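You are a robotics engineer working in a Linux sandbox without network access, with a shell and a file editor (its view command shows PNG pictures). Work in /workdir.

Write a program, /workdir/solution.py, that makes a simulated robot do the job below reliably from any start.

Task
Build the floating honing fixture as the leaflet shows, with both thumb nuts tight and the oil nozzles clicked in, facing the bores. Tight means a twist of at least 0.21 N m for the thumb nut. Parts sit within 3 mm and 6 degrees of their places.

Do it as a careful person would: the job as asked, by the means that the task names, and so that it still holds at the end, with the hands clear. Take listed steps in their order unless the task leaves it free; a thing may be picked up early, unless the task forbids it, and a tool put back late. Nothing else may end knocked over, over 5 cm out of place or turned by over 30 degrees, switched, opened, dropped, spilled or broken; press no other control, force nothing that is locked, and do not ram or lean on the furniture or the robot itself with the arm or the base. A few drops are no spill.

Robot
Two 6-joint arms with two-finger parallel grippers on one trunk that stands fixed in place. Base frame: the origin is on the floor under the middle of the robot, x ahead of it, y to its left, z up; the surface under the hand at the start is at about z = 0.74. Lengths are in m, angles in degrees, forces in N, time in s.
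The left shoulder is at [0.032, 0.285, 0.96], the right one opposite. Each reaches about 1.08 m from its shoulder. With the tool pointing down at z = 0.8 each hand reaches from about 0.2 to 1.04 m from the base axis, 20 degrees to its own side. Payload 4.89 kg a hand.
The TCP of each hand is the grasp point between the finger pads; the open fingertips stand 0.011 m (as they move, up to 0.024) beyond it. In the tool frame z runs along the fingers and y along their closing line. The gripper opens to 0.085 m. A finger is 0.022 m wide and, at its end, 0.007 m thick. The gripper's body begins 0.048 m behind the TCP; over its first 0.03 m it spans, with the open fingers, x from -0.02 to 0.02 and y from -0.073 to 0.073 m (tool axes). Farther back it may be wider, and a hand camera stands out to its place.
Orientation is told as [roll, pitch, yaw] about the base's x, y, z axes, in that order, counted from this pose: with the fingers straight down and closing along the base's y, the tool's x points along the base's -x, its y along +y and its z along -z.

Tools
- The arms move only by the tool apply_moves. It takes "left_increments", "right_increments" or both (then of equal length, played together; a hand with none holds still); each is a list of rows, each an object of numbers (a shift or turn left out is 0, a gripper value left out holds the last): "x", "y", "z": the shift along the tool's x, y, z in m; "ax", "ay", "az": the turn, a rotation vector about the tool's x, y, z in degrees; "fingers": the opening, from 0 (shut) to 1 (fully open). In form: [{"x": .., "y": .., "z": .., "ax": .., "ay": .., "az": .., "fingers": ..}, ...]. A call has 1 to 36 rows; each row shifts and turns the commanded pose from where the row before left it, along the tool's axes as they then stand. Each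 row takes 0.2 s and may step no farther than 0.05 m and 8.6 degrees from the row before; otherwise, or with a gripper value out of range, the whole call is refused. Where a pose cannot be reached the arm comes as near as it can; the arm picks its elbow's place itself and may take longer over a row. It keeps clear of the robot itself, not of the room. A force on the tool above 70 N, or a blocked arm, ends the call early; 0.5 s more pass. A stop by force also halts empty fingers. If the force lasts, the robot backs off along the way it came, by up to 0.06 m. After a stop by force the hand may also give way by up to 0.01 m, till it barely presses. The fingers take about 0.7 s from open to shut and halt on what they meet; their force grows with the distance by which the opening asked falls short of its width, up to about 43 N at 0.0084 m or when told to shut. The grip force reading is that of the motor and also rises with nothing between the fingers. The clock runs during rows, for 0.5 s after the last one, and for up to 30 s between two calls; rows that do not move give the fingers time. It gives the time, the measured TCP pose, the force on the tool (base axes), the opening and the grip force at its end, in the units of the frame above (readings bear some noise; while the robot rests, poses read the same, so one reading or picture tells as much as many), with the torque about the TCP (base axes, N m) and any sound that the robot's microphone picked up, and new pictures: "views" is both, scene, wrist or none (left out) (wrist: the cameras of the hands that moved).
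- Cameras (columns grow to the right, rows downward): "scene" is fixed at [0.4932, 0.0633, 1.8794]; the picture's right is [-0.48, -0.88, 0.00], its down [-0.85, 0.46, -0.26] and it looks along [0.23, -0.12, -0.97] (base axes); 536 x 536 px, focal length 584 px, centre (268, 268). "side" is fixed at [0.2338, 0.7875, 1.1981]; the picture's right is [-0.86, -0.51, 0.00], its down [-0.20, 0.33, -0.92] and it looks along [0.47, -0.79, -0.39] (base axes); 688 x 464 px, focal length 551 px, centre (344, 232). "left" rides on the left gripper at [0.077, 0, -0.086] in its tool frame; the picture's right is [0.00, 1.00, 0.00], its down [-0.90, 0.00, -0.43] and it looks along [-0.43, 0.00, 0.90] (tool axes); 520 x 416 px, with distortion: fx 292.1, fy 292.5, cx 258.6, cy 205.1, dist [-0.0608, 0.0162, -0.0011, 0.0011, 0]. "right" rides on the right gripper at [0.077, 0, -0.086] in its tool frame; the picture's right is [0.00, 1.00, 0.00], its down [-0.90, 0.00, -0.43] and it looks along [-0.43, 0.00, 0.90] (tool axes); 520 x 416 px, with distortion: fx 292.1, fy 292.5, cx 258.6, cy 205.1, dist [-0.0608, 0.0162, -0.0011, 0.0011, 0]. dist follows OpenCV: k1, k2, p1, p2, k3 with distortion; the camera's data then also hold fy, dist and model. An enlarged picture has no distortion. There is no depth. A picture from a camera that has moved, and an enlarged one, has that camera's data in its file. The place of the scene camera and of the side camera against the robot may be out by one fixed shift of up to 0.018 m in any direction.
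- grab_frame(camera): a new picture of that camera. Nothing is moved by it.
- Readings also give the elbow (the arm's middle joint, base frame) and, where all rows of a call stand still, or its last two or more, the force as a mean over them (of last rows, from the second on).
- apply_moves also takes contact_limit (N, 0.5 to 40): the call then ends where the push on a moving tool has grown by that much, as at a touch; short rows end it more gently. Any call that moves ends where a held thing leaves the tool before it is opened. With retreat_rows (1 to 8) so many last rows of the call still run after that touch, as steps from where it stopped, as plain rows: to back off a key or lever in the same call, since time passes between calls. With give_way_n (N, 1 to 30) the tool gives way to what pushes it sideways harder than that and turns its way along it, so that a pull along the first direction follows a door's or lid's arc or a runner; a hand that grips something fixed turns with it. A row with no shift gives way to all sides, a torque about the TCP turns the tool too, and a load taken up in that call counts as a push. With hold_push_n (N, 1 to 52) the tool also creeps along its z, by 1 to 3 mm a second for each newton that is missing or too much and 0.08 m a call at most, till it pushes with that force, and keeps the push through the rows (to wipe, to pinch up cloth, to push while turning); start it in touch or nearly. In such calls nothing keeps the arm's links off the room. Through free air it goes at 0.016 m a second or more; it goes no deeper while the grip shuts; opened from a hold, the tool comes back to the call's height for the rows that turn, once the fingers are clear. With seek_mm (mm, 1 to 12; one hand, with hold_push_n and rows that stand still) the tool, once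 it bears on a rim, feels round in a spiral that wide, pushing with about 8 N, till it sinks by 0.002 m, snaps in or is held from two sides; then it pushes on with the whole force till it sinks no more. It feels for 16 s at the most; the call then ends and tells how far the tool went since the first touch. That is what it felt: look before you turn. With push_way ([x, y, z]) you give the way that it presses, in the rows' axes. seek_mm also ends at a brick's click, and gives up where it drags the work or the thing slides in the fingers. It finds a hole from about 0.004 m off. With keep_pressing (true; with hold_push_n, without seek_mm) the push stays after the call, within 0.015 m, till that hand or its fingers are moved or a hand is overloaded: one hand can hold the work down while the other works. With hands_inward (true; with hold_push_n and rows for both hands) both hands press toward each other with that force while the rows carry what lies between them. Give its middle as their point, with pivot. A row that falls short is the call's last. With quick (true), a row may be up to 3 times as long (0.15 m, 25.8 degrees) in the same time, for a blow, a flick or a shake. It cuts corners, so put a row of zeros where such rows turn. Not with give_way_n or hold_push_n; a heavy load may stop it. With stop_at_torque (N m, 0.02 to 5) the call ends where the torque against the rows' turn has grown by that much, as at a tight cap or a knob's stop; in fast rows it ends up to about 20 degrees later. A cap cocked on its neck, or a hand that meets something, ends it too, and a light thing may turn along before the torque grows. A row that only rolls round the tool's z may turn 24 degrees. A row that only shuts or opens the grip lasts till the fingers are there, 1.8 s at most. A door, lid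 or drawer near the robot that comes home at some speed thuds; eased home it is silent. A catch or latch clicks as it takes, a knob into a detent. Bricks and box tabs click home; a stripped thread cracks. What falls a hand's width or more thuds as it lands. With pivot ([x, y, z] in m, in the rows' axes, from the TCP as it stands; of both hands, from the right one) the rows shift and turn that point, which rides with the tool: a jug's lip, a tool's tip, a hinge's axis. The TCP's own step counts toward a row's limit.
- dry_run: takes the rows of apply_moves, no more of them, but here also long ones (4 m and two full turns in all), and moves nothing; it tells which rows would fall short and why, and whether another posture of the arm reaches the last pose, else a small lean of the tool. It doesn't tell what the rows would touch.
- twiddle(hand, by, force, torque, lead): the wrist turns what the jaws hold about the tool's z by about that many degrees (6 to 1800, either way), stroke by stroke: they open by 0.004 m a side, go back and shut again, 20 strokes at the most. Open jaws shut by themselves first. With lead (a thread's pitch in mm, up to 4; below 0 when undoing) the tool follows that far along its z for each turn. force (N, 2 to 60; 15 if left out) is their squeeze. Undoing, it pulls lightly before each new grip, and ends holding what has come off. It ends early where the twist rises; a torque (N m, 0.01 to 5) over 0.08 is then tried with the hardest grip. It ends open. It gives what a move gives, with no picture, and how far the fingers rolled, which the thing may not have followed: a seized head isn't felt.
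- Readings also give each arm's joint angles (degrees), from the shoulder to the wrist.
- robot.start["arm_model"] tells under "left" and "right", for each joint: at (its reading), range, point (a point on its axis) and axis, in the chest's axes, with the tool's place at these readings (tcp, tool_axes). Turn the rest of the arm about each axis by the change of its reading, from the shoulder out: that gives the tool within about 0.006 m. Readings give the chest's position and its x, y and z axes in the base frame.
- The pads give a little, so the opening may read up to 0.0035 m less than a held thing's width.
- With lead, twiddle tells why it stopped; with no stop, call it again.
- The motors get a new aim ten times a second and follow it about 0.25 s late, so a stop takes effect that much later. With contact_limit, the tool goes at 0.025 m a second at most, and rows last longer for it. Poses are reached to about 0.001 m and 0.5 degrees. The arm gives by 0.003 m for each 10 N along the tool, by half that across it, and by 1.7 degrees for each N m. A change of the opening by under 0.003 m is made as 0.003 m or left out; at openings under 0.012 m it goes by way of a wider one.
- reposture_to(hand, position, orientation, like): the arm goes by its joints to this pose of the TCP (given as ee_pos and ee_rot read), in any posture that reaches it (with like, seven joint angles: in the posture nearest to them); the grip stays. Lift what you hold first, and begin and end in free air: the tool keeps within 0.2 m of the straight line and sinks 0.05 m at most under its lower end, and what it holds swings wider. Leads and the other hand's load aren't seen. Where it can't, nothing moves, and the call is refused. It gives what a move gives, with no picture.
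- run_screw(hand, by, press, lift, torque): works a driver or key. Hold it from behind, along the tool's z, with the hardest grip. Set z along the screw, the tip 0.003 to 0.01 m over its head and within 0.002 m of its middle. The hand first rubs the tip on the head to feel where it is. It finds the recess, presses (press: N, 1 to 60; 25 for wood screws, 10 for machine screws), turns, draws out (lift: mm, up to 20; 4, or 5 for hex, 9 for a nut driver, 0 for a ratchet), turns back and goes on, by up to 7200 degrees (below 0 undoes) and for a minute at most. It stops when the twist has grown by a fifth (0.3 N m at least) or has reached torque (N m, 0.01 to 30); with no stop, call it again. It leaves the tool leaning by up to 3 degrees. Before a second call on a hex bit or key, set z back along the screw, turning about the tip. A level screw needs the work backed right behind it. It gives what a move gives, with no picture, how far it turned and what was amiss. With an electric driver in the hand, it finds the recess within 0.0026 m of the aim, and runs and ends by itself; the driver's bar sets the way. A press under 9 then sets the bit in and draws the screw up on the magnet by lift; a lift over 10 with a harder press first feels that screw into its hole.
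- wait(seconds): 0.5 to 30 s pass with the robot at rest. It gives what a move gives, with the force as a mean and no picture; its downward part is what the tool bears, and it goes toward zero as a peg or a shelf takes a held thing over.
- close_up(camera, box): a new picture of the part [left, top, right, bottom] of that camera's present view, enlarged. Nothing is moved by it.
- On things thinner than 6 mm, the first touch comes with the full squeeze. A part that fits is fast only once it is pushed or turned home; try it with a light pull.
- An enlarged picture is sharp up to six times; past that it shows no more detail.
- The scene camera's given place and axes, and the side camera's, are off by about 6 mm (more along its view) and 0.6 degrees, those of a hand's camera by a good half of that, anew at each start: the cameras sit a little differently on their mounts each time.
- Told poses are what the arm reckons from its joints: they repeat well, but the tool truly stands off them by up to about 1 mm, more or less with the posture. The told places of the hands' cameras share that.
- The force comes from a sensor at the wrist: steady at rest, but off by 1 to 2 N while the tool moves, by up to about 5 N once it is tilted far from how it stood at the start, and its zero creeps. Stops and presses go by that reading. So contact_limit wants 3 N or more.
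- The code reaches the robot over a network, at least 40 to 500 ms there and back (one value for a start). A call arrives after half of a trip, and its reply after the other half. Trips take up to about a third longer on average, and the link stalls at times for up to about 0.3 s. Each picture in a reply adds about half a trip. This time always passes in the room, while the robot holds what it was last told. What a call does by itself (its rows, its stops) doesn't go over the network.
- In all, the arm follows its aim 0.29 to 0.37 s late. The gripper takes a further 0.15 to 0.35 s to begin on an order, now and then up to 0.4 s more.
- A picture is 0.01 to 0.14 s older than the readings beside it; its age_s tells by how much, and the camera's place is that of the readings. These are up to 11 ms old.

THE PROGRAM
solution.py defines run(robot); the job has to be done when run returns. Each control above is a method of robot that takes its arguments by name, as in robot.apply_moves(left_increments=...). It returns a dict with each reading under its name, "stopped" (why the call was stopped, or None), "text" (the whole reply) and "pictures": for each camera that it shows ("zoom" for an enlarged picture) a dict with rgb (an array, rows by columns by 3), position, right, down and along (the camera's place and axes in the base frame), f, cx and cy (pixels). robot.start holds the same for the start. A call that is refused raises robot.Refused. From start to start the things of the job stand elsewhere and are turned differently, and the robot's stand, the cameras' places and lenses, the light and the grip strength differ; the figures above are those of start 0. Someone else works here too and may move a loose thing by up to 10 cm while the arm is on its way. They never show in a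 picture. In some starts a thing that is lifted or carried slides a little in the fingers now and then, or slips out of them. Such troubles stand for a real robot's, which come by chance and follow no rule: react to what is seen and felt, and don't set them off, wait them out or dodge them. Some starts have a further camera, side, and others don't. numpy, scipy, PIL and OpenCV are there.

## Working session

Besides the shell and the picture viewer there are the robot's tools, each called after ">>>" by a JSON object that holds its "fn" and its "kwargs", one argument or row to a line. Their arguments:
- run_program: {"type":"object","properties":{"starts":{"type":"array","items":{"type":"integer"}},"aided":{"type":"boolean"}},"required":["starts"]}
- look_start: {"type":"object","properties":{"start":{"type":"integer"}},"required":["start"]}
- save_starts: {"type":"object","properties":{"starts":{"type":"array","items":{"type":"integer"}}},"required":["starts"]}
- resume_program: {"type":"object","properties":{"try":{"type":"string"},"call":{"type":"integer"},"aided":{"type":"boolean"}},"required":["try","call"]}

Start 0 reads:
t: 0.0
left_ee_pos: [0.5792, 0.1752, 1.1045]
left_ee_rot: [0.0, 0.0, 0.0]
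left_force: [0.0, 0.0, 0.0]
left_torque: [0.0, 0.0, 0.0]
left_opening: 0.0853
left_gripper_force: 0.1
left_joint angles: [11.8, 9.1, 0.0, 85.7, 94.9, 90.0, 11.7]
left_elbow: [0.1249, 0.3991, 1.3801]
right_ee_pos: [0.4939, -0.265, 1.0972]
right_ee_rot: [0.0, 0.0, 0.1]
right_force: [0.0, 0.0, 0.0]
right_torque: [0.0, 0.0, 0.0]
right_opening: 0.0853
right_gripper_force: 0.1
right_joint angles: [2.7, -6.6, 0.0, 102.9, 96.3, 90.0, 2.7]
right_elbow: [0.0112, -0.415, 1.382]
chest position: [0.0, -0.0001, 0.9601]
chest axes: [[1.0, 0.0, 0.0], [0.0, 1.0, 0.0], [0.0, 0.0, 1.0]]
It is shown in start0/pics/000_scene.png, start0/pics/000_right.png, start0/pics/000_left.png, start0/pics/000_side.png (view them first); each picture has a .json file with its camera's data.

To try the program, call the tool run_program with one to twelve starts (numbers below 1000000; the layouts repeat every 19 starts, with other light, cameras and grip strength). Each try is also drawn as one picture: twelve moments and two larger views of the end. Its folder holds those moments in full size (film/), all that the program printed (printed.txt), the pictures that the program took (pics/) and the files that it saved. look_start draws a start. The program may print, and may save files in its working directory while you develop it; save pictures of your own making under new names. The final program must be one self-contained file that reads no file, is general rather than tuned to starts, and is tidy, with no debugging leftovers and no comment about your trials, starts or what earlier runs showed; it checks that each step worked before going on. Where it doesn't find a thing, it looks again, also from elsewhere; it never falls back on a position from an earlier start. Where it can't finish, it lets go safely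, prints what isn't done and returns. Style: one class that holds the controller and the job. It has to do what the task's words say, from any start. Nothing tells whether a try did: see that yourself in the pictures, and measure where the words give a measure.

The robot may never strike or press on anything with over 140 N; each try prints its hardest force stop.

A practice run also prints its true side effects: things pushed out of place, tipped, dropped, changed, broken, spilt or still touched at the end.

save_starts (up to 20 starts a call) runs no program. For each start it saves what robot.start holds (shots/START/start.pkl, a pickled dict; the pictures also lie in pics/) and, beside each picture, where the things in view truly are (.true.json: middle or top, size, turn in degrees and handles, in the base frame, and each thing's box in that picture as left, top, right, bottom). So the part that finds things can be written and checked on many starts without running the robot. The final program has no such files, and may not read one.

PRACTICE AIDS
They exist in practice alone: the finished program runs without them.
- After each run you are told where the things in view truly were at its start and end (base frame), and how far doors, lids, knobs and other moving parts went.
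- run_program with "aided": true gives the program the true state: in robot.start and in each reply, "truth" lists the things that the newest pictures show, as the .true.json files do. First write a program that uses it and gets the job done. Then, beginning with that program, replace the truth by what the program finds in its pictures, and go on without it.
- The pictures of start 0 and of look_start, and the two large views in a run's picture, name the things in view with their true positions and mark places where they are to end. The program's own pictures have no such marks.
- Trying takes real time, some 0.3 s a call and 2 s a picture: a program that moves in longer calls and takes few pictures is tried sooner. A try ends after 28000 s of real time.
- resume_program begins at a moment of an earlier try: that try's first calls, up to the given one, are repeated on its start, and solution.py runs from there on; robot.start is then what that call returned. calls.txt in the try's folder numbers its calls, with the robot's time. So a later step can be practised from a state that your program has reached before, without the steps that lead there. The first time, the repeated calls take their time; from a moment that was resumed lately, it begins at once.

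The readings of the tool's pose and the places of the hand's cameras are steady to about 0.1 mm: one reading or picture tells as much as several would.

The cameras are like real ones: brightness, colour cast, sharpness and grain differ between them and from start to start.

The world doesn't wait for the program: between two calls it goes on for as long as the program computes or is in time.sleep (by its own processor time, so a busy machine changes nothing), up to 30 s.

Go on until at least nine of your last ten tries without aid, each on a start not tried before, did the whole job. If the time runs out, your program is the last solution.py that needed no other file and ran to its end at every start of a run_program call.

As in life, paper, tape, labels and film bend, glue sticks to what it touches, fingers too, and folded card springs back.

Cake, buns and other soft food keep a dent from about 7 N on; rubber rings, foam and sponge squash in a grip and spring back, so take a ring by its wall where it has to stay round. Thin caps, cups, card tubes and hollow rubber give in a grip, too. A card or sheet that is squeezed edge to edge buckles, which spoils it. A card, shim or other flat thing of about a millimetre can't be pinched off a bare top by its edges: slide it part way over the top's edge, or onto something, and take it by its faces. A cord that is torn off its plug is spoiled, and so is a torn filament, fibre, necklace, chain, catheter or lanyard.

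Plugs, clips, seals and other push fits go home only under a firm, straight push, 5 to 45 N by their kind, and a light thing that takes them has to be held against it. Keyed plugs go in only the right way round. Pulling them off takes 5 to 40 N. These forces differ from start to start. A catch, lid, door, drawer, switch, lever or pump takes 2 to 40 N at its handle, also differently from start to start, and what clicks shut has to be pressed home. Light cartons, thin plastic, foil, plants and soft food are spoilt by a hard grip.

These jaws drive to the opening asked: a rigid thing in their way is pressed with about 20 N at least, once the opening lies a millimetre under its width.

```bash
cd /workdir; ls -laR . | head -50; nproc; free -g; python3 -V
```

```text
.:
total 16
drwxr-xr-x  4 agent agent 4096 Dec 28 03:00 .
drwxr-xr-x 22 root  root  4096 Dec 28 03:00 ..
drwxr-xr-x  2 agent agent 4096 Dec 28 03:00 pics
drwxr-xr-x  3 agent agent 4096 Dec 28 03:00 start0

./pics:
total 8
drwxr-xr-x 2 agent agent 4096 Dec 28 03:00 .
drwxr-xr-x 4 agent agent 4096 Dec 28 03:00 ..

./start0:
total 12
drwxr-xr-x 3 agent agent 4096 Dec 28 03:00 .
drwxr-xr-x 4 agent agent 4096 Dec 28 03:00 ..
drwxr-xr-x 2 agent agent 4096 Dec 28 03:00 pics

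./start0/pics:
total 1628
drwxr-xr-x 2 agent agent   4096 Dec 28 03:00 .
drwxr-xr-x 3 agent agent   4096 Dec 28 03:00 ..
-rw-r--r-- 1 agent agent    274 Jan  1  1970 000_left.json
-rw-r--r-- 1 agent agent 335035 Jan  1  1970 000_left.png
-rw-r--r-- 1 agent agent    274 Jan  1  1970 000_right.json
-rw-r--r-- 1 agent agent 339758 Jan  1  1970 000_right.png
-rw-r--r-- 1 agent agent    199 Jan  1  1970 000_scene.json
-rw-r--r-- 1 agent agent 457578 Jan  1  1970 000_scene.png
-rw-r--r-- 1 agent agent    198 Jan  1  1970 000_side.json
-rw-r--r-- 1 agent agent 507794 Jan  1  1970 000_side.png
2
               total        used        free      shared  buff/cache   available
Mem:               3           0           3           0           0           3
Swap:              0           0           0
Python 3.13.15
```

View /workdir/start0/pics/000_scene.png

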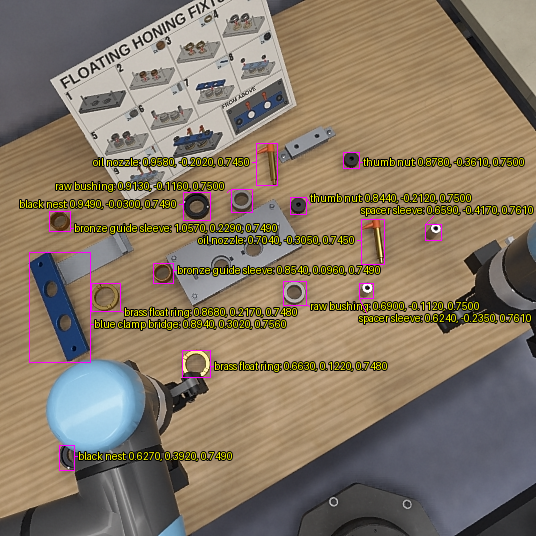

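View /workdir/start0/pics/000_right.png

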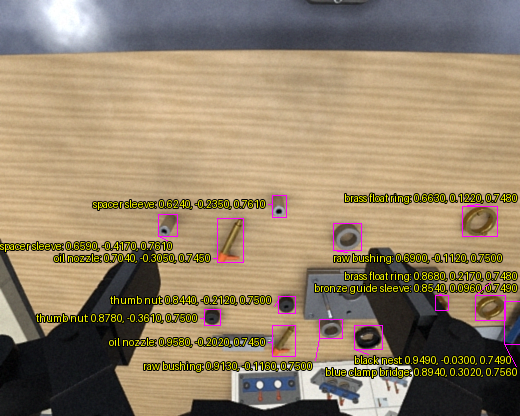

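View /workdir/start0/pics/000_left.png

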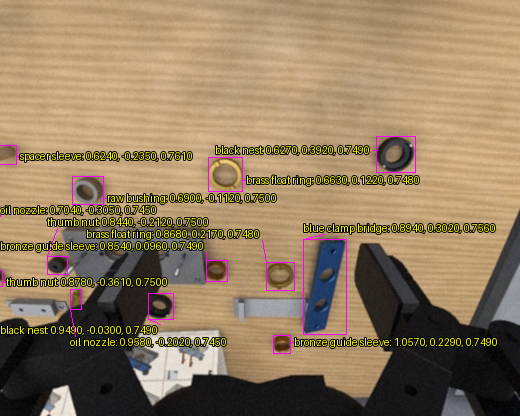

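View /workdir/start0/pics/000_side.png

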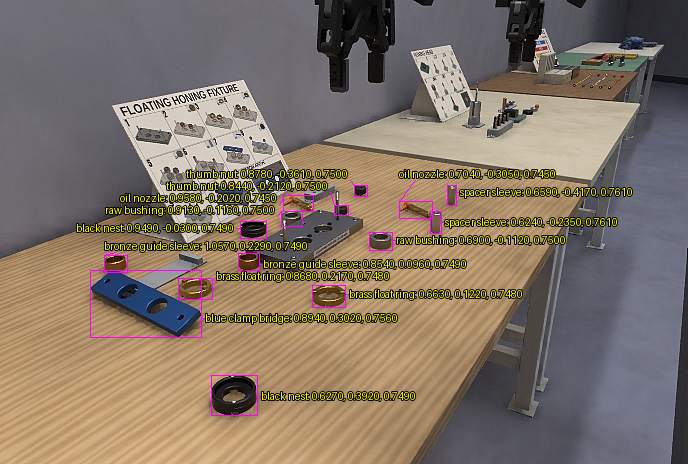

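>>> {"fn": "save_starts", "kwargs": {
  "starts": [0,1,2,3,4,5,6,7,8,9,10,11,12,13,14,15,16,17,18]
}}

```text
shots/0: start.pkl, pics/000_scene.true.json, pics/000_right.true.json, pics/000_left.true.json, pics/000_side.true.json
shots/1: start.pkl, pics/000_scene.true.json, pics/000_right.true.json, pics/000_left.true.json, pics/000_side.true.json
shots/2: start.pkl, pics/000_scene.true.json, pics/000_right.true.json, pics/000_left.true.json, pics/000_side.true.json
shots/3: start.pkl, pics/000_scene.true.json, pics/000_right.true.json, pics/000_left.true.json, pics/000_side.true.json
shots/4: start.pkl, pics/000_scene.true.json, pics/000_right.true.json, pics/000_left.true.json, pics/000_side.true.json
shots/5: start.pkl, pics/000_scene.true.json, pics/000_right.true.json, pics/000_left.true.json, pics/000_side.true.json
shots/6: start.pkl, pics/000_scene.true.json, pics/000_right.true.json, pics/000_left.true.json, pics/000_side.true.json
shots/7: start.pkl, pics/000_scene.true.json, pics/000_right.true.json, pics/000_left.true.json, pics/000_side.true.json
shots/8: start.pkl, pics/000_scene.true.json, pics/000_right.true.json, pics/000_left.true.json, pics/000_side.true.json
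shots/9: start.pkl, pics/000_scene.true.json, pics/000_right.true.json, pics/000_left.true.json, pics/000_side.true.json
shots/10: start.pkl, pics/000_scene.true.json, pics/000_right.true.json, pics/000_left.true.json, pics/000_side.true.json
shots/11: start.pkl, pics/000_scene.true.json, pics/000_right.true.json, pics/000_left.true.json, pics/000_side.true.json
shots/12: start.pkl, pics/000_scene.true.json, pics/000_right.true.json, pics/000_left.true.json, pics/000_side.true.json
shots/13: start.pkl, pics/000_scene.true.json, pics/000_right.true.json, pics/000_left.true.json, pics/000_side.true.json
shots/14: start.pkl, pics/000_scene.true.json, pics/000_right.true.json, pics/000_left.true.json, pics/000_side.true.json
shots/15: start.pkl, pics/000_scene.true.json, pics/000_right.true.json, pics/000_left.true.json, pics/000_side.true.json
shots/16: start.pkl, pics/000_scene.true.json, pics/000_right.true.json, pics/000_left.true.json, pics/000_side.true.json
shots/17: start.pkl, pics/000_scene.true.json, pics/000_right.true.json, pics/000_left.true.json, pics/000_side.true.json
shots/18: start.pkl, pics/000_scene.true.json, pics/000_right.true.json, pics/000_left.true.json, pics/000_side.true.json
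```

```bash
cd /workdir; cat start0/pics/*.json; ls -R shots | head -40; python3 -c "import cv2, scipy, numpy; print(cv2.__version__, scipy.__version__, numpy.__version__)"; pip list 2>/dev/null
```

```text
{"position": [0.5016, 0.1758, 1.1908], "right": [-0.0004, 1.0, 0.0007], "down": [0.9019, 0.0001, 0.4319], "along": [0.4319, 0.0008, -0.9019], "f": 292.1, "cx": 258.6, "cy": 205.1, "fy": 292.5, "dist": [-0.0608, 0.0162, -0.0011, 0.0011, 0], "model": "radial", "age_s": 0.108}{"position": [0.4165, -0.2658, 1.1834], "right": [-0.002, 1.0, 0.0015], "down": [0.9024, 0.0012, 0.4311], "along": [0.4311, 0.0022, -0.9024], "f": 292.1, "cx": 258.6, "cy": 205.1, "fy": 292.5, "dist": [-0.0608, 0.0162, -0.0011, 0.0011, 0], "model": "radial", "age_s": 0.094}{"position": [0.4932, 0.0633, 1.8794], "right": [-0.4809, -0.8768, 0.0], "down": [-0.8474, 0.4648, -0.2568], "along": [0.2251, -0.1235, -0.9665], "f": 583.5, "cx": 268.0, "cy": 268.0, "age_s": 0.105}{"position": [0.2338, 0.7875, 1.1981], "right": [-0.8578, -0.5139, 0.0], "down": [-0.1987, 0.3317, -0.9222], "along": [0.474, -0.7911, -0.3866], "f": 550.9, "cx": 344.0, "cy": 232.0, "age_s": 0.084}shots:
0
1
10
11
12
13
14
15
16
17
18
2
3
4
5
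6
7
8
9

shots/0:
pics
start.pkl

shots/0/pics:
000_left.json
000_left.png
000_left.true.json
000_right.json
000_right.png
000_right.true.json
000_scene.json
000_scene.png
000_scene.true.json
000_side.json
000_side.png
000_side.true.json

shots/1:
4.12.0 1.16.1 2.3.5
```

```bash
cd /workdir; cat shots/0/pics/000_scene.true.json; echo; python3 -c "
import pickle
s=pickle.load(open('shots/0/start.pkl','rb'))
for k,v in s.items():
    if k=='pictures':
        for c,p in v.items(): print(c,{a:(b if a!='rgb' else b.shape) for a,b in p.items()})
    else: print(repr(k),v)
"
```

```text
{"time_s": 0.0, "things": [{"name": "bronze guide sleeve", "centre": [0.854, 0.096, 0.749], "size": [0.037, 0.037, 0.019], "yaw": -132.0, "tilt": 0, "foot_top_z": [0.74, 0.759], "box": [153, 263, 173, 283]}, {"name": "brass float ring", "centre": [0.663, 0.122, 0.748], "size": [0.054, 0.054, 0.016], "yaw": -61.0, "tilt": 0, "foot_top_z": [0.74, 0.756], "box": [182, 350, 210, 377]}, {"name": "black nest", "centre": [0.627, 0.392, 0.749], "size": [0.054, 0.054, 0.018], "yaw": -46.0, "tilt": 0, "foot_top_z": [0.74, 0.758], "box": [59, 445, 74, 470]}, {"name": "raw bushing", "centre": [0.69, -0.112, 0.75], "size": [0.044, 0.044, 0.02], "yaw": 105.0, "tilt": 0, "foot_top_z": [0.74, 0.76], "box": [283, 281, 306, 305]}, {"name": "spacer sleeve", "centre": [0.624, -0.235, 0.761], "size": [0.02, 0.02, 0.043], "yaw": 49.0, "tilt": 0, "foot_top_z": [0.74, 0.783], "box": [359, 283, 373, 298]}, {"name": "bronze guide sleeve", "centre": [1.057, 0.229, 0.749], "size": [0.037, 0.037, 0.019], "yaw": 77.0, "tilt": 0, "foot_top_z": [0.74, 0.759], "box": [49, 211, 70, 231]}, {"name": "brass float ring", "centre": [0.868, 0.217, 0.748], "size": [0.054, 0.054, 0.016], "yaw": -90.0, "tilt": 0, "foot_top_z": [0.74,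 0.756], "box": [91, 283, 120, 311]}, {"name": "black nest", "centre": [0.949, -0.03, 0.749], "size": [0.054, 0.054, 0.018], "yaw": -132.0, "tilt": 0, "foot_top_z": [0.74, 0.758], "box": [183, 192, 210, 220]}, {"name": "raw bushing", "centre": [0.913, -0.116, 0.75], "size": [0.044, 0.044, 0.02], "yaw": -87.0, "tilt": 0, "foot_top_z": [0.74, 0.76], "box": [231, 189, 252, 212]}, {"name": "spacer sleeve", "centre": [0.659, -0.417, 0.761], "size": [0.02, 0.02, 0.043], "yaw": -121.0, "tilt": 0, "foot_top_z": [0.74, 0.783], "box": [425, 224, 441, 240]}, {"name": "blue clamp bridge", "centre": [0.894, 0.302, 0.756], "size": [0.216, 0.048, 0.012], "yaw": 176.0, "tilt": 19, "foot_top_z": [0.74, 0.772], "box": [29, 252, 90, 362]}, {"name": "thumb nut", "centre": [0.844, -0.212, 0.75], "size": [0.032, 0.032, 0.02], "yaw": -140.0, "tilt": 0, "foot_top_z": [0.74, 0.76], "box": [290, 197, 306, 214]}, {"name": "oil nozzle", "centre": [0.704, -0.305, 0.745], "size": [0.016, 0.039, 0.092], "yaw": 70.0, "tilt": 89, "foot_top_z": [0.733, 0.757], "box": [361, 219, 384, 264]}, {"name": "thumb nut", "centre": [0.878, -0.361, 0.75], "size": [0.032, 0.032, 0.02], "yaw": 1.0, "tilt": 0, "foot_top_z": [0.74, 0.76], "box": [343, 152, 359, 168]}, {"name": "oil nozzle", "centre": [0.958, -0.202, 0.745], "size": [0.016, 0.039, 0.092], "yaw": 71.0, "tilt": 89, "foot_top_z": [0.733, 0.757], "box": [256, 143, 277, 185]}]}
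'stopped' None
'text' t: 0.0
left_ee_pos: [0.5792, 0.1752, 1.1045]
left_ee_rot: [0.0, 0.0, 0.0]
left_force: [0.0, 0.0, 0.0]
left_torque: [0.0, 0.0, 0.0]
left_opening: 0.0853
left_gripper_force: 0.1
left_joint angles: [11.8, 9.1, 0.0, 85.7, 94.9, 90.0, 11.7]
left_elbow: [0.1249, 0.3991, 1.3801]
right_ee_pos: [0.4939, -0.265, 1.0972]
right_ee_rot: [0.0, 0.0, 0.1]
right_force: [0.0, 0.0, 0.0]
right_torque: [0.0, 0.0, 0.0]
right_opening: 0.0853
right_gripper_force: 0.1
right_joint angles: [2.7, -6.6, 0.0, 102.9, 96.3, 90.0, 2.7]
right_elbow: [0.0112, -0.415, 1.382]
chest position: [0.0, -0.0001, 0.9601]
chest axes: [[1.0, 0.0, 0.0], [0.0, 1.0, 0.0], [0.0, 0.0, 1.0]]
't' 0.0
'left_ee_pos' [0.5792, 0.1752, 1.1045]
'left_ee_rot' [0.0, 0.0, 0.0]
'left_force' [0.0, 0.0, 0.0]
'left_torque' [0.0, 0.0, 0.0]
'left_opening' 0.0853
'left_gripper_force' 0.1
'left_joint angles' [11.8, 9.1, 0.0, 85.7, 94.9, 90.0, 11.7]
'left_elbow' [0.1249, 0.3991, 1.3801]
'right_ee_pos' [0.4939, -0.265, 1.0972]
'right_ee_rot' [0.0, 0.0, 0.1]
'right_force' [0.0, 0.0, 0.0]
'right_torque' [0.0, 0.0, 0.0]
'right_opening' 0.0853
'right_gripper_force' 0.1
'right_joint angles' [2.7, -6.6, 0.0, 102.9, 96.3, 90.0, 2.7]
'right_elbow' [0.0112, -0.415, 1.382]
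'chest position' [0.0, -0.0001, 0.9601]
'chest axes' [[1.0, 0.0, 0.0], [0.0, 1.0, 0.0], [0.0, 0.0, 1.0]]
scene {'position': array([0.4932, 0.0633, 1.8794]), 'right': array([-0.4809, -0.8768,  0.    ]), 'down': array([-0.8474,  0.4648, -0.2568]), 'along': array([ 0.2251, -0.1235, -0.9665]), 'f': 583.5, 'cx': 268.0, 'cy': 268.0, 'age_s': 0.105, 'rgb': (536, 536, 3)}
right {'position': array([ 0.4165, -0.2658,  1.1834]), 'right': array([-0.002 ,  1.    ,  0.0015]), 'down': array([0.9024, 0.0012, 0.4311]), 'along': array([ 0.4311,  0.0022, -0.9024]), 'f': 292.1, 'cx': 258.6, 'cy': 205.1, 'fy': 292.5, 'dist': array([-0.0608,  0.0162, -0.0011,  0.0011,  0.    ]), 'model': 'radial', 'age_s': 0.094, 'rgb': (416, 520, 3)}
left {'position': array([0.5016, 0.1758, 1.1908]), 'right': array([-4.e-04,  1.e+00,  7.e-04]), 'down': array([9.019e-01, 1.000e-04, 4.319e-01]), 'along': array([ 4.319e-01,  8.000e-04, -9.019e-01]), 'f': 292.1, 'cx': 258.6, 'cy': 205.1, 'fy': 292.5, 'dist': array([-0.0608,  0.0162, -0.0011,  0.0011,  0.    ]), 'model': 'radial', 'age_s': 0.108, 'rgb': (416, 520, 3)}
side {'position': array([0.2338, 0.7875, 1.1981]), 'right': array([-0.8578, -0.5139,  0.    ]), 'down': array([-0.1987,  0.3317, -0.9222]), 'along': array([ 0.474 , -0.7911, -0.3866]), 'f': 550.9, 'cx': 344.0, 'cy': 232.0, 'age_s': 0.084, 'rgb': (464, 688, 3)}
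'arm_model' {'left': {'at': [11.75, 9.13, 0.0, 85.74, 94.9, 89.99, 11.73], 'range': [[-170.0, 170.0], [-95.0, 112.0], [0.0, 0.0], [2.0, 164.0], [-66.0, 273.0], [-170.0, 170.0], [-175.0, 175.0]], 'point': [[0.06, 0.42, 0.0], [0.0319, 0.2849, 0.0], [0.0319, 0.2849, 0.0], [0.1246, 0.3994, 0.4196], [0.507, 0.3199, 0.3864], [0.4812, 0.1955, 0.3864], [0.5791, 0.1751, 0.2864]], 'axis': [[0.0, 0.0, -1.0], [0.2036, 0.979, 0.0], [0.0, 0.0, 0.0], [0.2036, 0.979, 0.0], [-0.2036, -0.979, 0.0], [0.979, -0.2036, 0.0005], [-0.0005, 0.0002, 1.0]], 'slides': [False, False, False, False, False, False, False], 'tcp': [0.5792, 0.1751, 0.1444], 'tool_axes': [[-1.0, 0.0003, -0.0005], [0.0003, 1.0, -0.0002], [0.0005, -0.0002, -1.0]]}, 'right': {'at': [2.74, -6.56, 0.0, 102.88, 96.31, 89.96, 2.65], 'range': [[-170.0, 170.0], [-95.0, 112.0], [0.0, 0.0], [2.0, 164.0], [-66.0, 273.0], [-170.0, 170.0], [-175.0, 175.0]], 'point': [[0.06, -0.42, 0.0], [0.0534, -0.2822, 0.0], [0.0534, -0.2822, 0.0], [0.0111, -0.4153, 0.4222], [0.4003, -0.3967, 0.3791], [0.3942, -0.2698, 0.3791], [0.4941, -0.265, 0.2791]], 'axis': [[0.0, 0.0, 1.0], [-0.0479, 0.9989, 0.0], [0.0, 0.0, 0.0], [-0.0479, 0.9989, 0.0], [0.0479, -0.9989, 0.0], [-0.9989, -0.0479, 0.0001], [-0.0001, 0.0007, -1.0]], 'slides': [False, False, False, False, False, False, False], 'tcp': [0.4941, -0.2649, 0.137], 'tool_axes': [[-1.0, -0.0016, 0.0001], [-0.0016, 1.0, 0.0007], [-0.0001, 0.0007, -1.0]]}}
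```

```bash
cd /workdir; mkdir -p v; cat > mont.py <<'E'
import sys,cv2,numpy as np
def mont(ims,cols,scale=1):
    h=max(i.shape[0] for i in ims);w=max(i.shape[1] for i in ims)
    rows=(len(ims)+cols-1)//cols
    M=np.zeros((rows*h,cols*w,3),np.uint8)
    for k,i in enumerate(ims):
        M[k//cols*h:k//cols*h+i.shape[0],k%cols*w:k%cols*w+i.shape[1]]=i
    if scale!=1: M=cv2.resize(M,None,fx=scale,fy=scale,interpolation=cv2.INTER_AREA if scale<1 else cv2.INTER_CUBIC)
    return M
if __name__=='__main__':
    out=sys.argv[1];cols=int(sys.argv[2]);sc=float(sys.argv[3])
    ims=[]
    for f in sys.argv[4:]:
        i=cv2.imread(f); cv2.putText(i,'/'.join(f.split('/')[-3:])[-34:],(4,14),0,0.45,(0,0,255),1); ims.append(i)
    cv2.imwrite(out,mont(ims,cols,sc))
E
python3 mont.py v/a.png 3 1 shots/{0,1,2,3,4,5}/pics/000_scene.png; python3 mont.py v/b.png 4 0.85 shots/{6,7,8,9,10,11,12,13,14,15,16,17}/pics/000_scene.png
```

```text
(no output)
```

View /workdir/v/a.png

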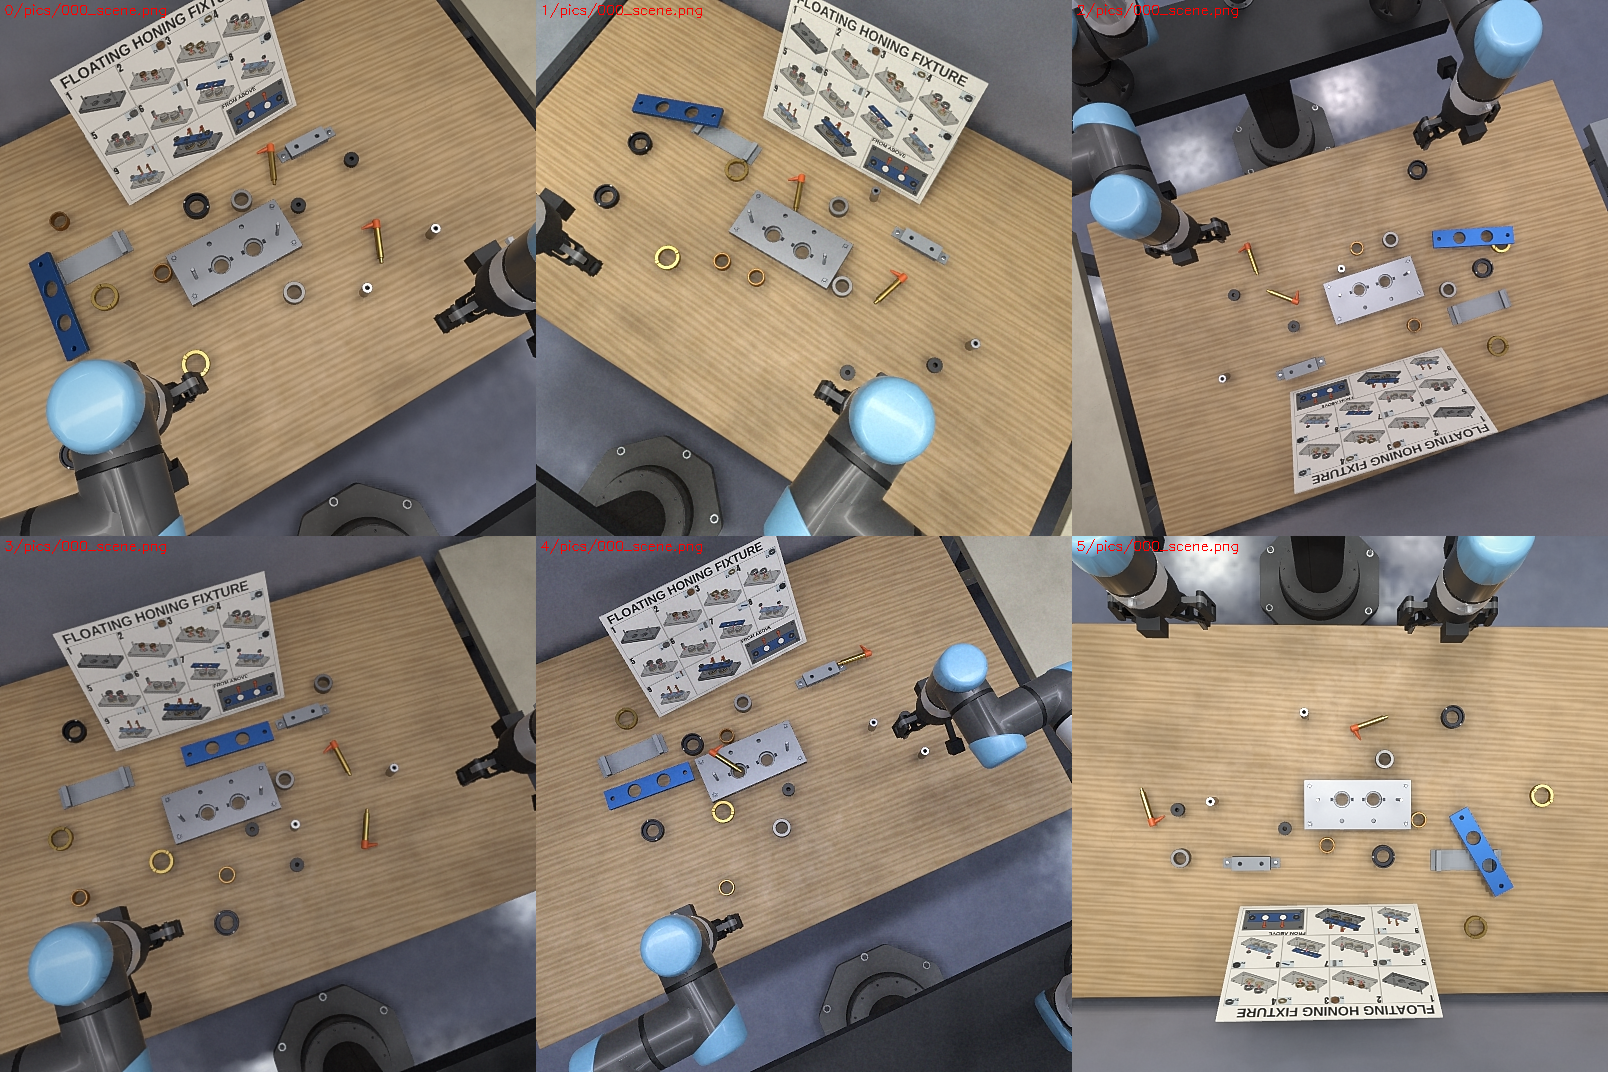

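View /workdir/v/b.png

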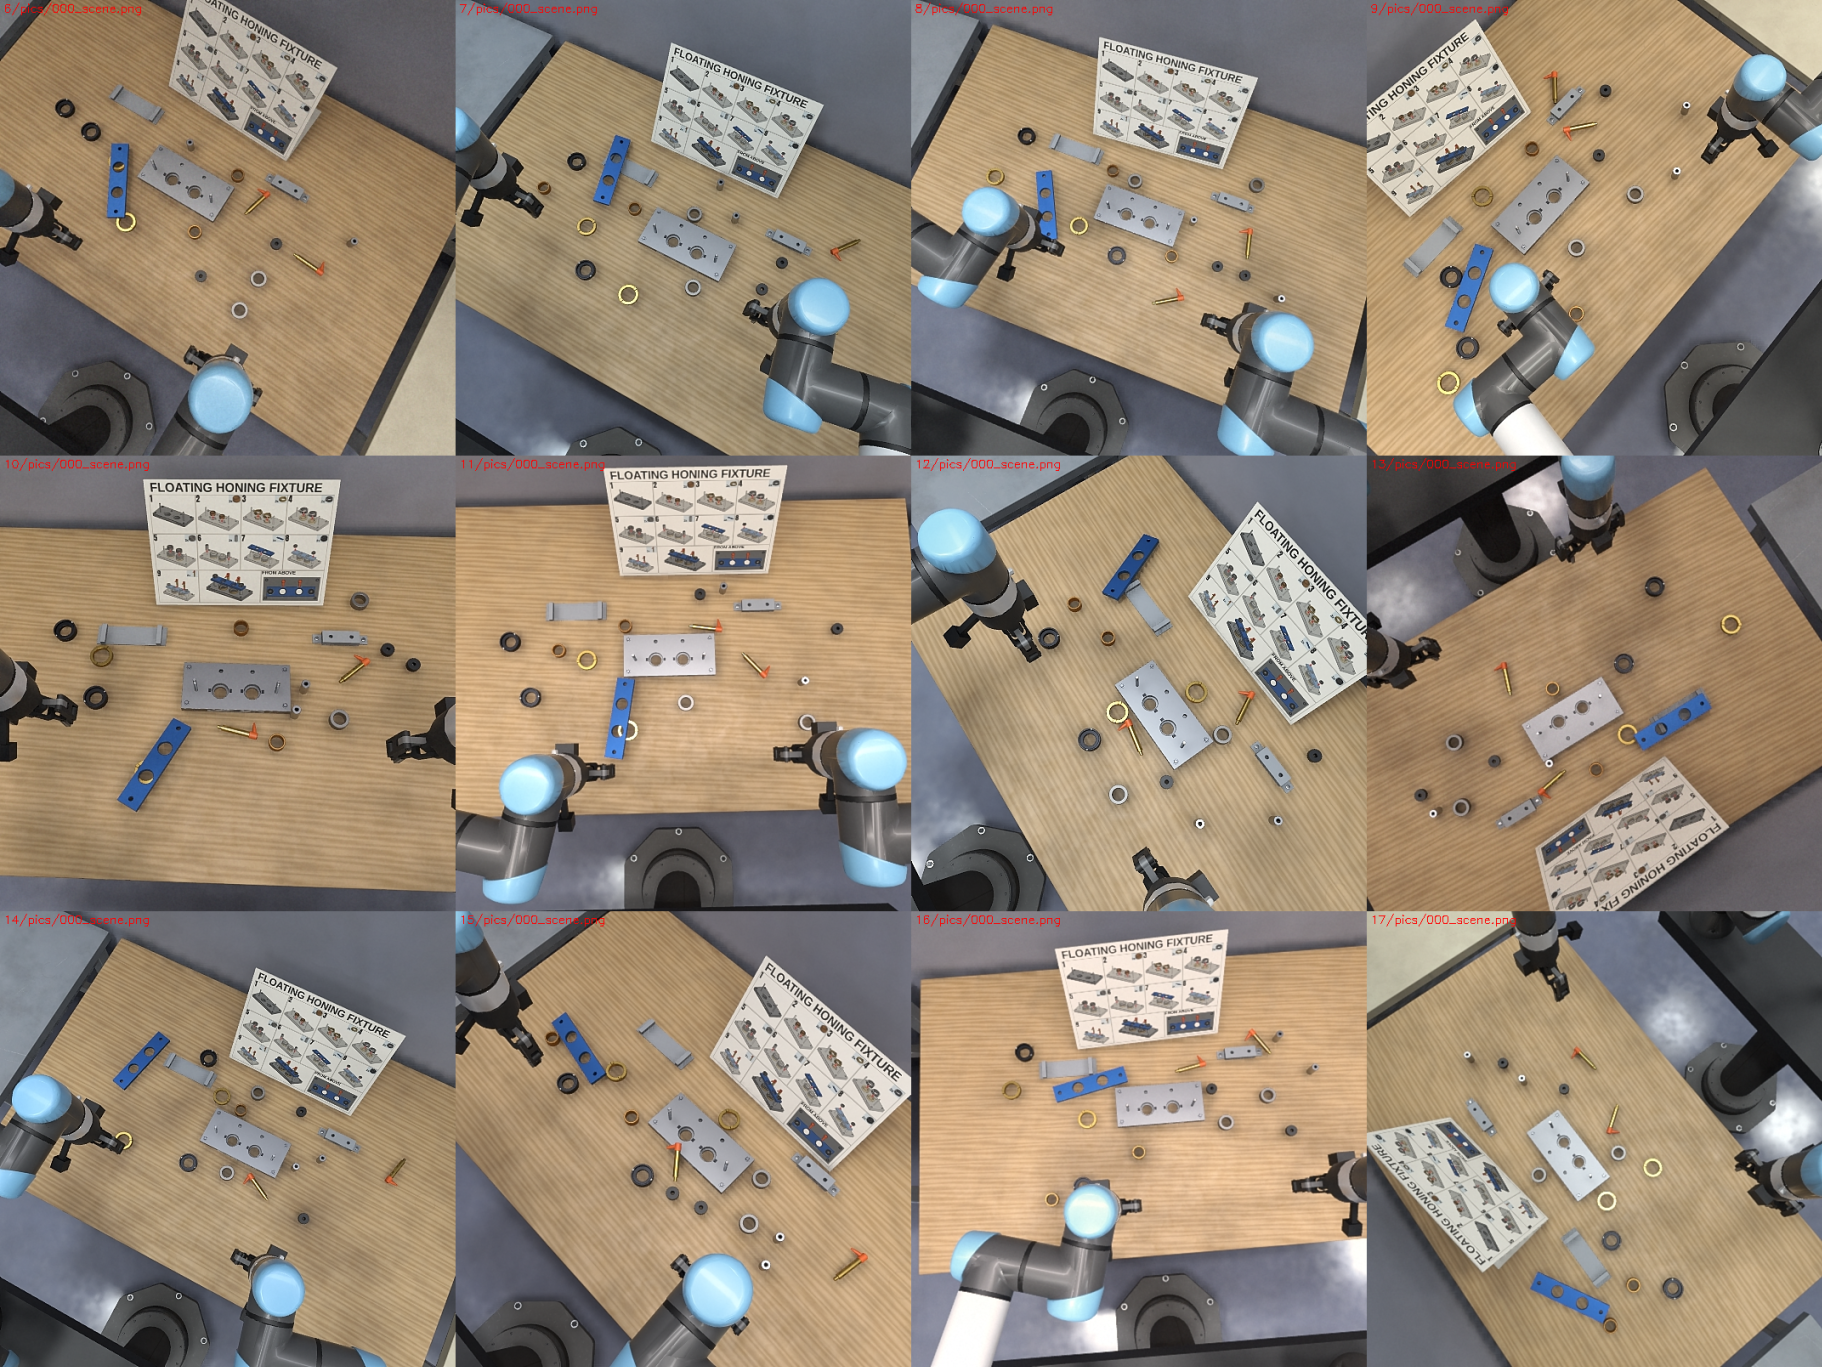

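```bash
cd /workdir; cat > solution.py <<'E'
import numpy as np, cv2
def run(robot):
    def save(n,r):
        cv2.imwrite(n+'.png', r['pictures']['zoom']['rgb'][:,:,::-1])
        print(n,{k:(v if k!='rgb' else v.shape) for k,v in r['pictures']['zoom'].items()})
    r=robot.close_up(camera='scene', box=[160,20,410,185]); save('all',r); print(r['text']); print(r.keys())
    k=0
    for y in (45,85,125):
        for x in (168,222,276,330):
            r=robot.close_up(camera='scene', box=[x,y,x+72,y+56]); save('p%d'%k,r); k+=1
    r=robot.close_up(camera='scene', box=[205,220,355,320]); save('base',r)
    r=robot.close_up(camera='scene', box=[50,170,210,310]); save('l',r)
    r=robot.close_up(camera='scene', box=[350,150,510,330]); save('r',r)
E
```

```text
(no output)
```

>>> {"fn": "run_program", "kwargs": {
  "starts": [10]
}}

```text
start 10: the program ran to its end; ended at 2 s after 16 calls; force stops 0; side effects: none; picture: runs/002_start10/film.png
truly, at the start (base frame, m): bronze guide sleeve middle [0.98, -0.007, 0.749], turned -123.0 degrees; brass float ring middle [0.62, 0.19, 0.748], turned -31.0 degrees; black nest middle [0.788, 0.326, 0.749], turned -59.0 degrees; raw bushing middle [0.752, -0.235, 0.75], turned 38.0 degrees; spacer sleeve middle [0.824, -0.158, 0.761], turned 70.0 degrees; bronze guide sleeve middle [0.694, -0.094, 0.749], turned 4.0 degrees; brass float ring middle [0.896, 0.327, 0.748], turned 66.0 degrees; black nest middle [0.961, 0.425, 0.749], turned -40.0 degrees; raw bushing middle [1.065, -0.303, 0.75], turned -132.0 degrees; spacer sleeve middle [0.762, -0.135, 0.761], turned -166.0 degrees; blue clamp bridge middle [0.638, 0.171, 0.759], turned -28.0 degrees; thumb nut middle [0.892, -0.417, 0.75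], turned -92.0 degrees; oil nozzle middle [0.729, -0.008, 0.745], turned -9.0 degrees; thumb nut middle [0.93, -0.36, 0.75], turned 5.0 degrees; oil nozzle middle [0.883, -0.27, 0.745], turned 44.0 degrees
truly, at the end (base frame, m): bronze guide sleeve middle [0.98, -0.007, 0.749], turned -123.0 degrees; brass float ring middle [0.62, 0.19, 0.748], turned -31.0 degrees; black nest middle [0.788, 0.326, 0.749], turned -59.0 degrees; raw bushing middle [0.752, -0.235, 0.75], turned 38.0 degrees; spacer sleeve middle [0.824, -0.158, 0.761], turned 70.0 degrees; bronze guide sleeve middle [0.694, -0.094, 0.749], turned 4.0 degrees; brass float ring middle [0.896, 0.327, 0.748], turned 66.0 degrees; black nest middle [0.961, 0.425, 0.749], turned -40.0 degrees; raw bushing middle [1.065, -0.303, 0.75], turned -132.0 degrees; spacer sleeve middle [0.762, -0.135, 0.761], turned -166.0 degrees; blue clamp bridge middle [0.638, 0.171, 0.759], turned -28.0 degrees; thumb nut middle [0.892, -0.417, 0.75], turned -92.0 degrees; oil nozzle middle [0.729, -0.008, 0.745], turned -9.0 degrees; thumb nut middle [0.93, -0.36, 0.75], turned 5.0 degrees; oil nozzle middle [0.883, -0.27, 0.745], turned 44.0 degrees
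along': array([ 0.3642,  0.0108, -0.9313]), 'f': 4121.6, 'cx': 342.4, 'cy': 1421.9, 'age_s': 0.086, 'rgb': (536, 536, 3)}
p6 {'position': array([ 0.4224, -0.0038,  1.7835]), 'right': array([ 0.0296, -0.9996,  0.    ]), 'down': array([-0.9309, -0.0276, -0.3643]), 'along': array([ 0.3642,  0.0108, -0.9313]), 'f': 4121.6, 'cx': -59.6, 'cy': 1421.9, 'age_s': 0.099, 'rgb': (536, 536, 3)}
p7 {'position': array([ 0.4224, -0.0038,  1.7835]), 'right': array([ 0.0296, -0.9996,  0.    ]), 'down': array([-0.9309, -0.0276, -0.3643]), 'along': array([ 0.3642,  0.0108, -0.9313]), 'f': 4121.6, 'cx': -461.6, 'cy': 1421.9, 'age_s': 0.056, 'rgb': (536, 536, 3)}
p8 {'position': array([ 0.4224, -0.0038,  1.7835]), 'right': array([ 0.0296, -0.9996,  0.    ]), 'down': array([-0.9309, -0.0276, -0.3643]), 'along': array([ 0.3642,  0.0108, -0.9313]), 'f': 4121.6, 'cx': 744.4, 'cy': 1124.1, 'age_s': 0.079, 'rgb': (536, 536, 3)}
p9 {'position': array([ 0.4224, -0.0038,  1.7835]), 'right': array([ 0.0296, -0.9996,  0.    ]), 'down': array([-0.9309, -0.0276, -0.3643]), 'along': array([ 0.3642,  0.0108, -0.9313]), 'f': 4121.6, 'cx': 342.4, 'cy': 1124.1, 'age_s': 0.092, 'rgb': (536, 536, 3)}
p10 {'position': array([ 0.4224, -0.0038,  1.7835]), 'right': array([ 0.0296, -0.9996,  0.    ]), 'down': array([-0.9309, -0.0276, -0.3643]), 'along': array([ 0.3642,  0.0108, -0.9313]), 'f': 4121.6, 'cx': -59.6, 'cy': 1124.1, 'age_s': 0.059, 'rgb': (536, 536, 3)}
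p11 {'position': array([ 0.4224, -0.0038,  1.7835]), 'right': array([ 0.0296, -0.9996,  0.    ]), 'down': array([-0.9309, -0.0276, -0.3643]), 'along': array([ 0.3642,  0.0108, -0.9313]), 'f': 4121.6, 'cx': -461.6, 'cy': 1124.1, 'age_s': 0.092, 'rgb': (536, 536, 3)}
base {'position': array([ 0.4224, -0.0038,  1.7835]), 'right': array([ 0.0296, -0.9996,  0.    ]), 'down': array([-0.9309, -0.0276, -0.3643]), 'along': array([ 0.3642,  0.0108, -0.9313]), 'f': 1978.4, 'cx': 225.1, 'cy': 260.9, 'age_s': 0.116, 'rgb': (536, 536, 3)}
l {'position': array([ 0.4224, -0.0038,  1.7835]), 'right': array([ 0.0296, -0.9996,  0.    ]), 'down': array([-0.9309, -0.0276, -0.3643]), 'along': array([ 0.3642,  0.0108, -0.9313]), 'f': 1854.7, 'cx': 730.3, 'cy': 361.8, 'age_s': 0.072, 'rgb': (536, 536, 3)}
r {'position': array([ 0.4224, -0.0038,  1.7835]), 'right': array([ 0.0296, -0.9996,  0.    ]), 'down': array([-0.9309, -0.0276, -0.3643]), 'along': array([ 0.3642,  0.0108, -0.9313]), 'f': 1648.7, 'cx': -214.4, 'cy': 351.4, 'age_s': 0.096, 'rgb': (536, 536, 3)}
```

```bash
cd /workdir; ls -R runs | head -70; cat runs/002_start10/calls.txt | head; head -c 2500 runs/002_start10/printed.txt; cd runs/002_start10; python3 ../../mont.py ../../v/a.png 3 1 $(find . -name 'p[0-5].png'|sort);  python3 ../../mont.py ../../v/b.png 3 1 $(find . -name 'p[6-9].png'|sort) $(find . -name 'p1[01].png'|sort); python3 ../../mont.py ../../v/c.png 2 1.4 $(find . -name all.png -o -name base.png -o -name l.png -o -name r.png)
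```

```text
runs:
002_start10

runs/002_start10:
all.png
base.png
calls.txt
film
film.png
l.png
p0.png
p1.png
p10.png
p11.png
p2.png
p3.png
p4.png
p5.png
p6.png
p7.png
p8.png
p9.png
pics
printed.txt
r.png
solution.py

runs/002_start10/film:
00_0s.png
01_0s.png
02_0s.png
03_0s.png
04_0s.png
05_0s.png
06_2s.png
07_2s.png
08_2s.png
09_2s.png
10_2s.png
11_2s.png

runs/002_start10/pics:
000_left.json
000_left.png
000_right.json
000_right.png
000_scene.json
000_scene.png
000_side.json
000_side.png
001_zoom.json
001_zoom.png
002_zoom.json
002_zoom.png
003_zoom.json
003_zoom.png
004_zoom.json
004_zoom.png
005_zoom.json
005_zoom.png
006_zoom.json
006_zoom.png
007_zoom.json
007_zoom.png
008_zoom.json
008_zoom.png
009_zoom.json
009_zoom.png
010_zoom.json
010_zoom.png
1 0.1 s close_up
2 0.1 s close_up
3 0.2 s close_up
4 0.4 s close_up
5 0.5 s close_up
6 0.6 s close_up
7 0.7 s close_up
8 0.7 s close_up
9 0.8 s close_up
10 0.9 s close_up
all {'position': array([ 0.4224, -0.0038,  1.7835]), 'right': array([ 0.0296, -0.9996,  0.    ]), 'down': array([-0.9309, -0.0276, -0.3643]), 'along': array([ 0.3642,  0.0108, -0.9313]), 'f': 1187.0, 'cx': 231.6, 'cy': 574.6, 'age_s': 0.086, 'rgb': (536, 536, 3)}
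2.14 times; it has an f, cx and cy of its own
dict_keys(['stopped', 'text', '2.14 times; it has an f, cx and cy of its own', 'pictures'])
p0 {'position': array([ 0.4224, -0.0038,  1.7835]), 'right': array([ 0.0296, -0.9996,  0.    ]), 'down': array([-0.9309, -0.0276, -0.3643]), 'along': array([ 0.3642,  0.0108, -0.9313]), 'f': 4121.6, 'cx': 744.4, 'cy': 1719.7, 'age_s': 0.109, 'rgb': (536, 536, 3)}
p1 {'position': array([ 0.4224, -0.0038,  1.7835]), 'right': array([ 0.0296, -0.9996,  0.    ]), 'down': array([-0.9309, -0.0276, -0.3643]), 'along': array([ 0.3642,  0.0108, -0.9313]), 'f': 4121.6, 'cx': 342.4, 'cy': 1719.7, 'age_s': 0.066, 'rgb': (536, 536, 3)}
p2 {'position': array([ 0.4224, -0.0038,  1.7835]), 'right': array([ 0.0296, -0.9996,  0.    ]), 'down': array([-0.9309, -0.0276, -0.3643]), 'along': array([ 0.3642,  0.0108, -0.9313]), 'f': 4121.6, 'cx': -59.6, 'cy': 1719.7, 'age_s': 0.082, 'rgb': (536, 536, 3)}
p3 {'position': array([ 0.4224, -0.0038,  1.7835]), 'right': array([ 0.0296, -0.9996,  0.    ]), 'down': array([-0.9309, -0.0276, -0.3643]), 'along': array([ 0.3642,  0.0108, -0.9313]), 'f': 4121.6, 'cx': -461.6, 'cy': 1719.7, 'age_s': 0.106, 'rgb': (536, 536, 3)}
p4 {'position': array([ 0.4224, -0.0038,  1.7835]), 'right': array([ 0.0296, -0.9996,  0.    ]), 'down': array([-0.9309, -0.0276, -0.3643]), 'along': array([ 0.3642,  0.0108, -0.9313]), 'f': 4121.6, 'cx': 744.4, 'cy': 1421.9, 'age_s': 0.052, 'rgb': (536, 536, 3)}
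p5 {'position': array([ 0.4224, -0.0038,  1.7835]), 'right': array([ 0.0296, -0.9996,  0.    ]), 'down': array([-0.9309, -0.0276, -0.3643]), 'along': array([ 0.3642,  0.0108, -0.9313]), 'f': 4121.6, 'cx': 342.4, 'cy': 1421.9, 'age_s': 0.086, 'rgb': (536, 536, 3)}
p6 {'position': array([ 0.4224, -0.0038,  1.7835]), 'right': array([ 0.0296, -0.9996,  0.    ]), 'down': array([-0.9309, -0.0276, -0.3643]), 'along': array([ 0.3642,  0.0108, -0.9313]), 'f': 4121.6, 'cx': -59.6, 'cy': 1421.9, 'age_s': 0.099, 'rgb': (536, 536, 3)}
p7 {'position': array([ 0.4224, -0.0038,  1.7835]), 'right': array([ 0.0296, -0.9996,  0.    ]), 'down': array([-0.9309, -0.0276, -0.3643]), 'along': array([ 0.3642,  0.0108, -0.9313]), 'f': 4121.6, 'cx': -461.6, 'cy': 1421.9, 'age_s': 0.056, 'rgb':
```

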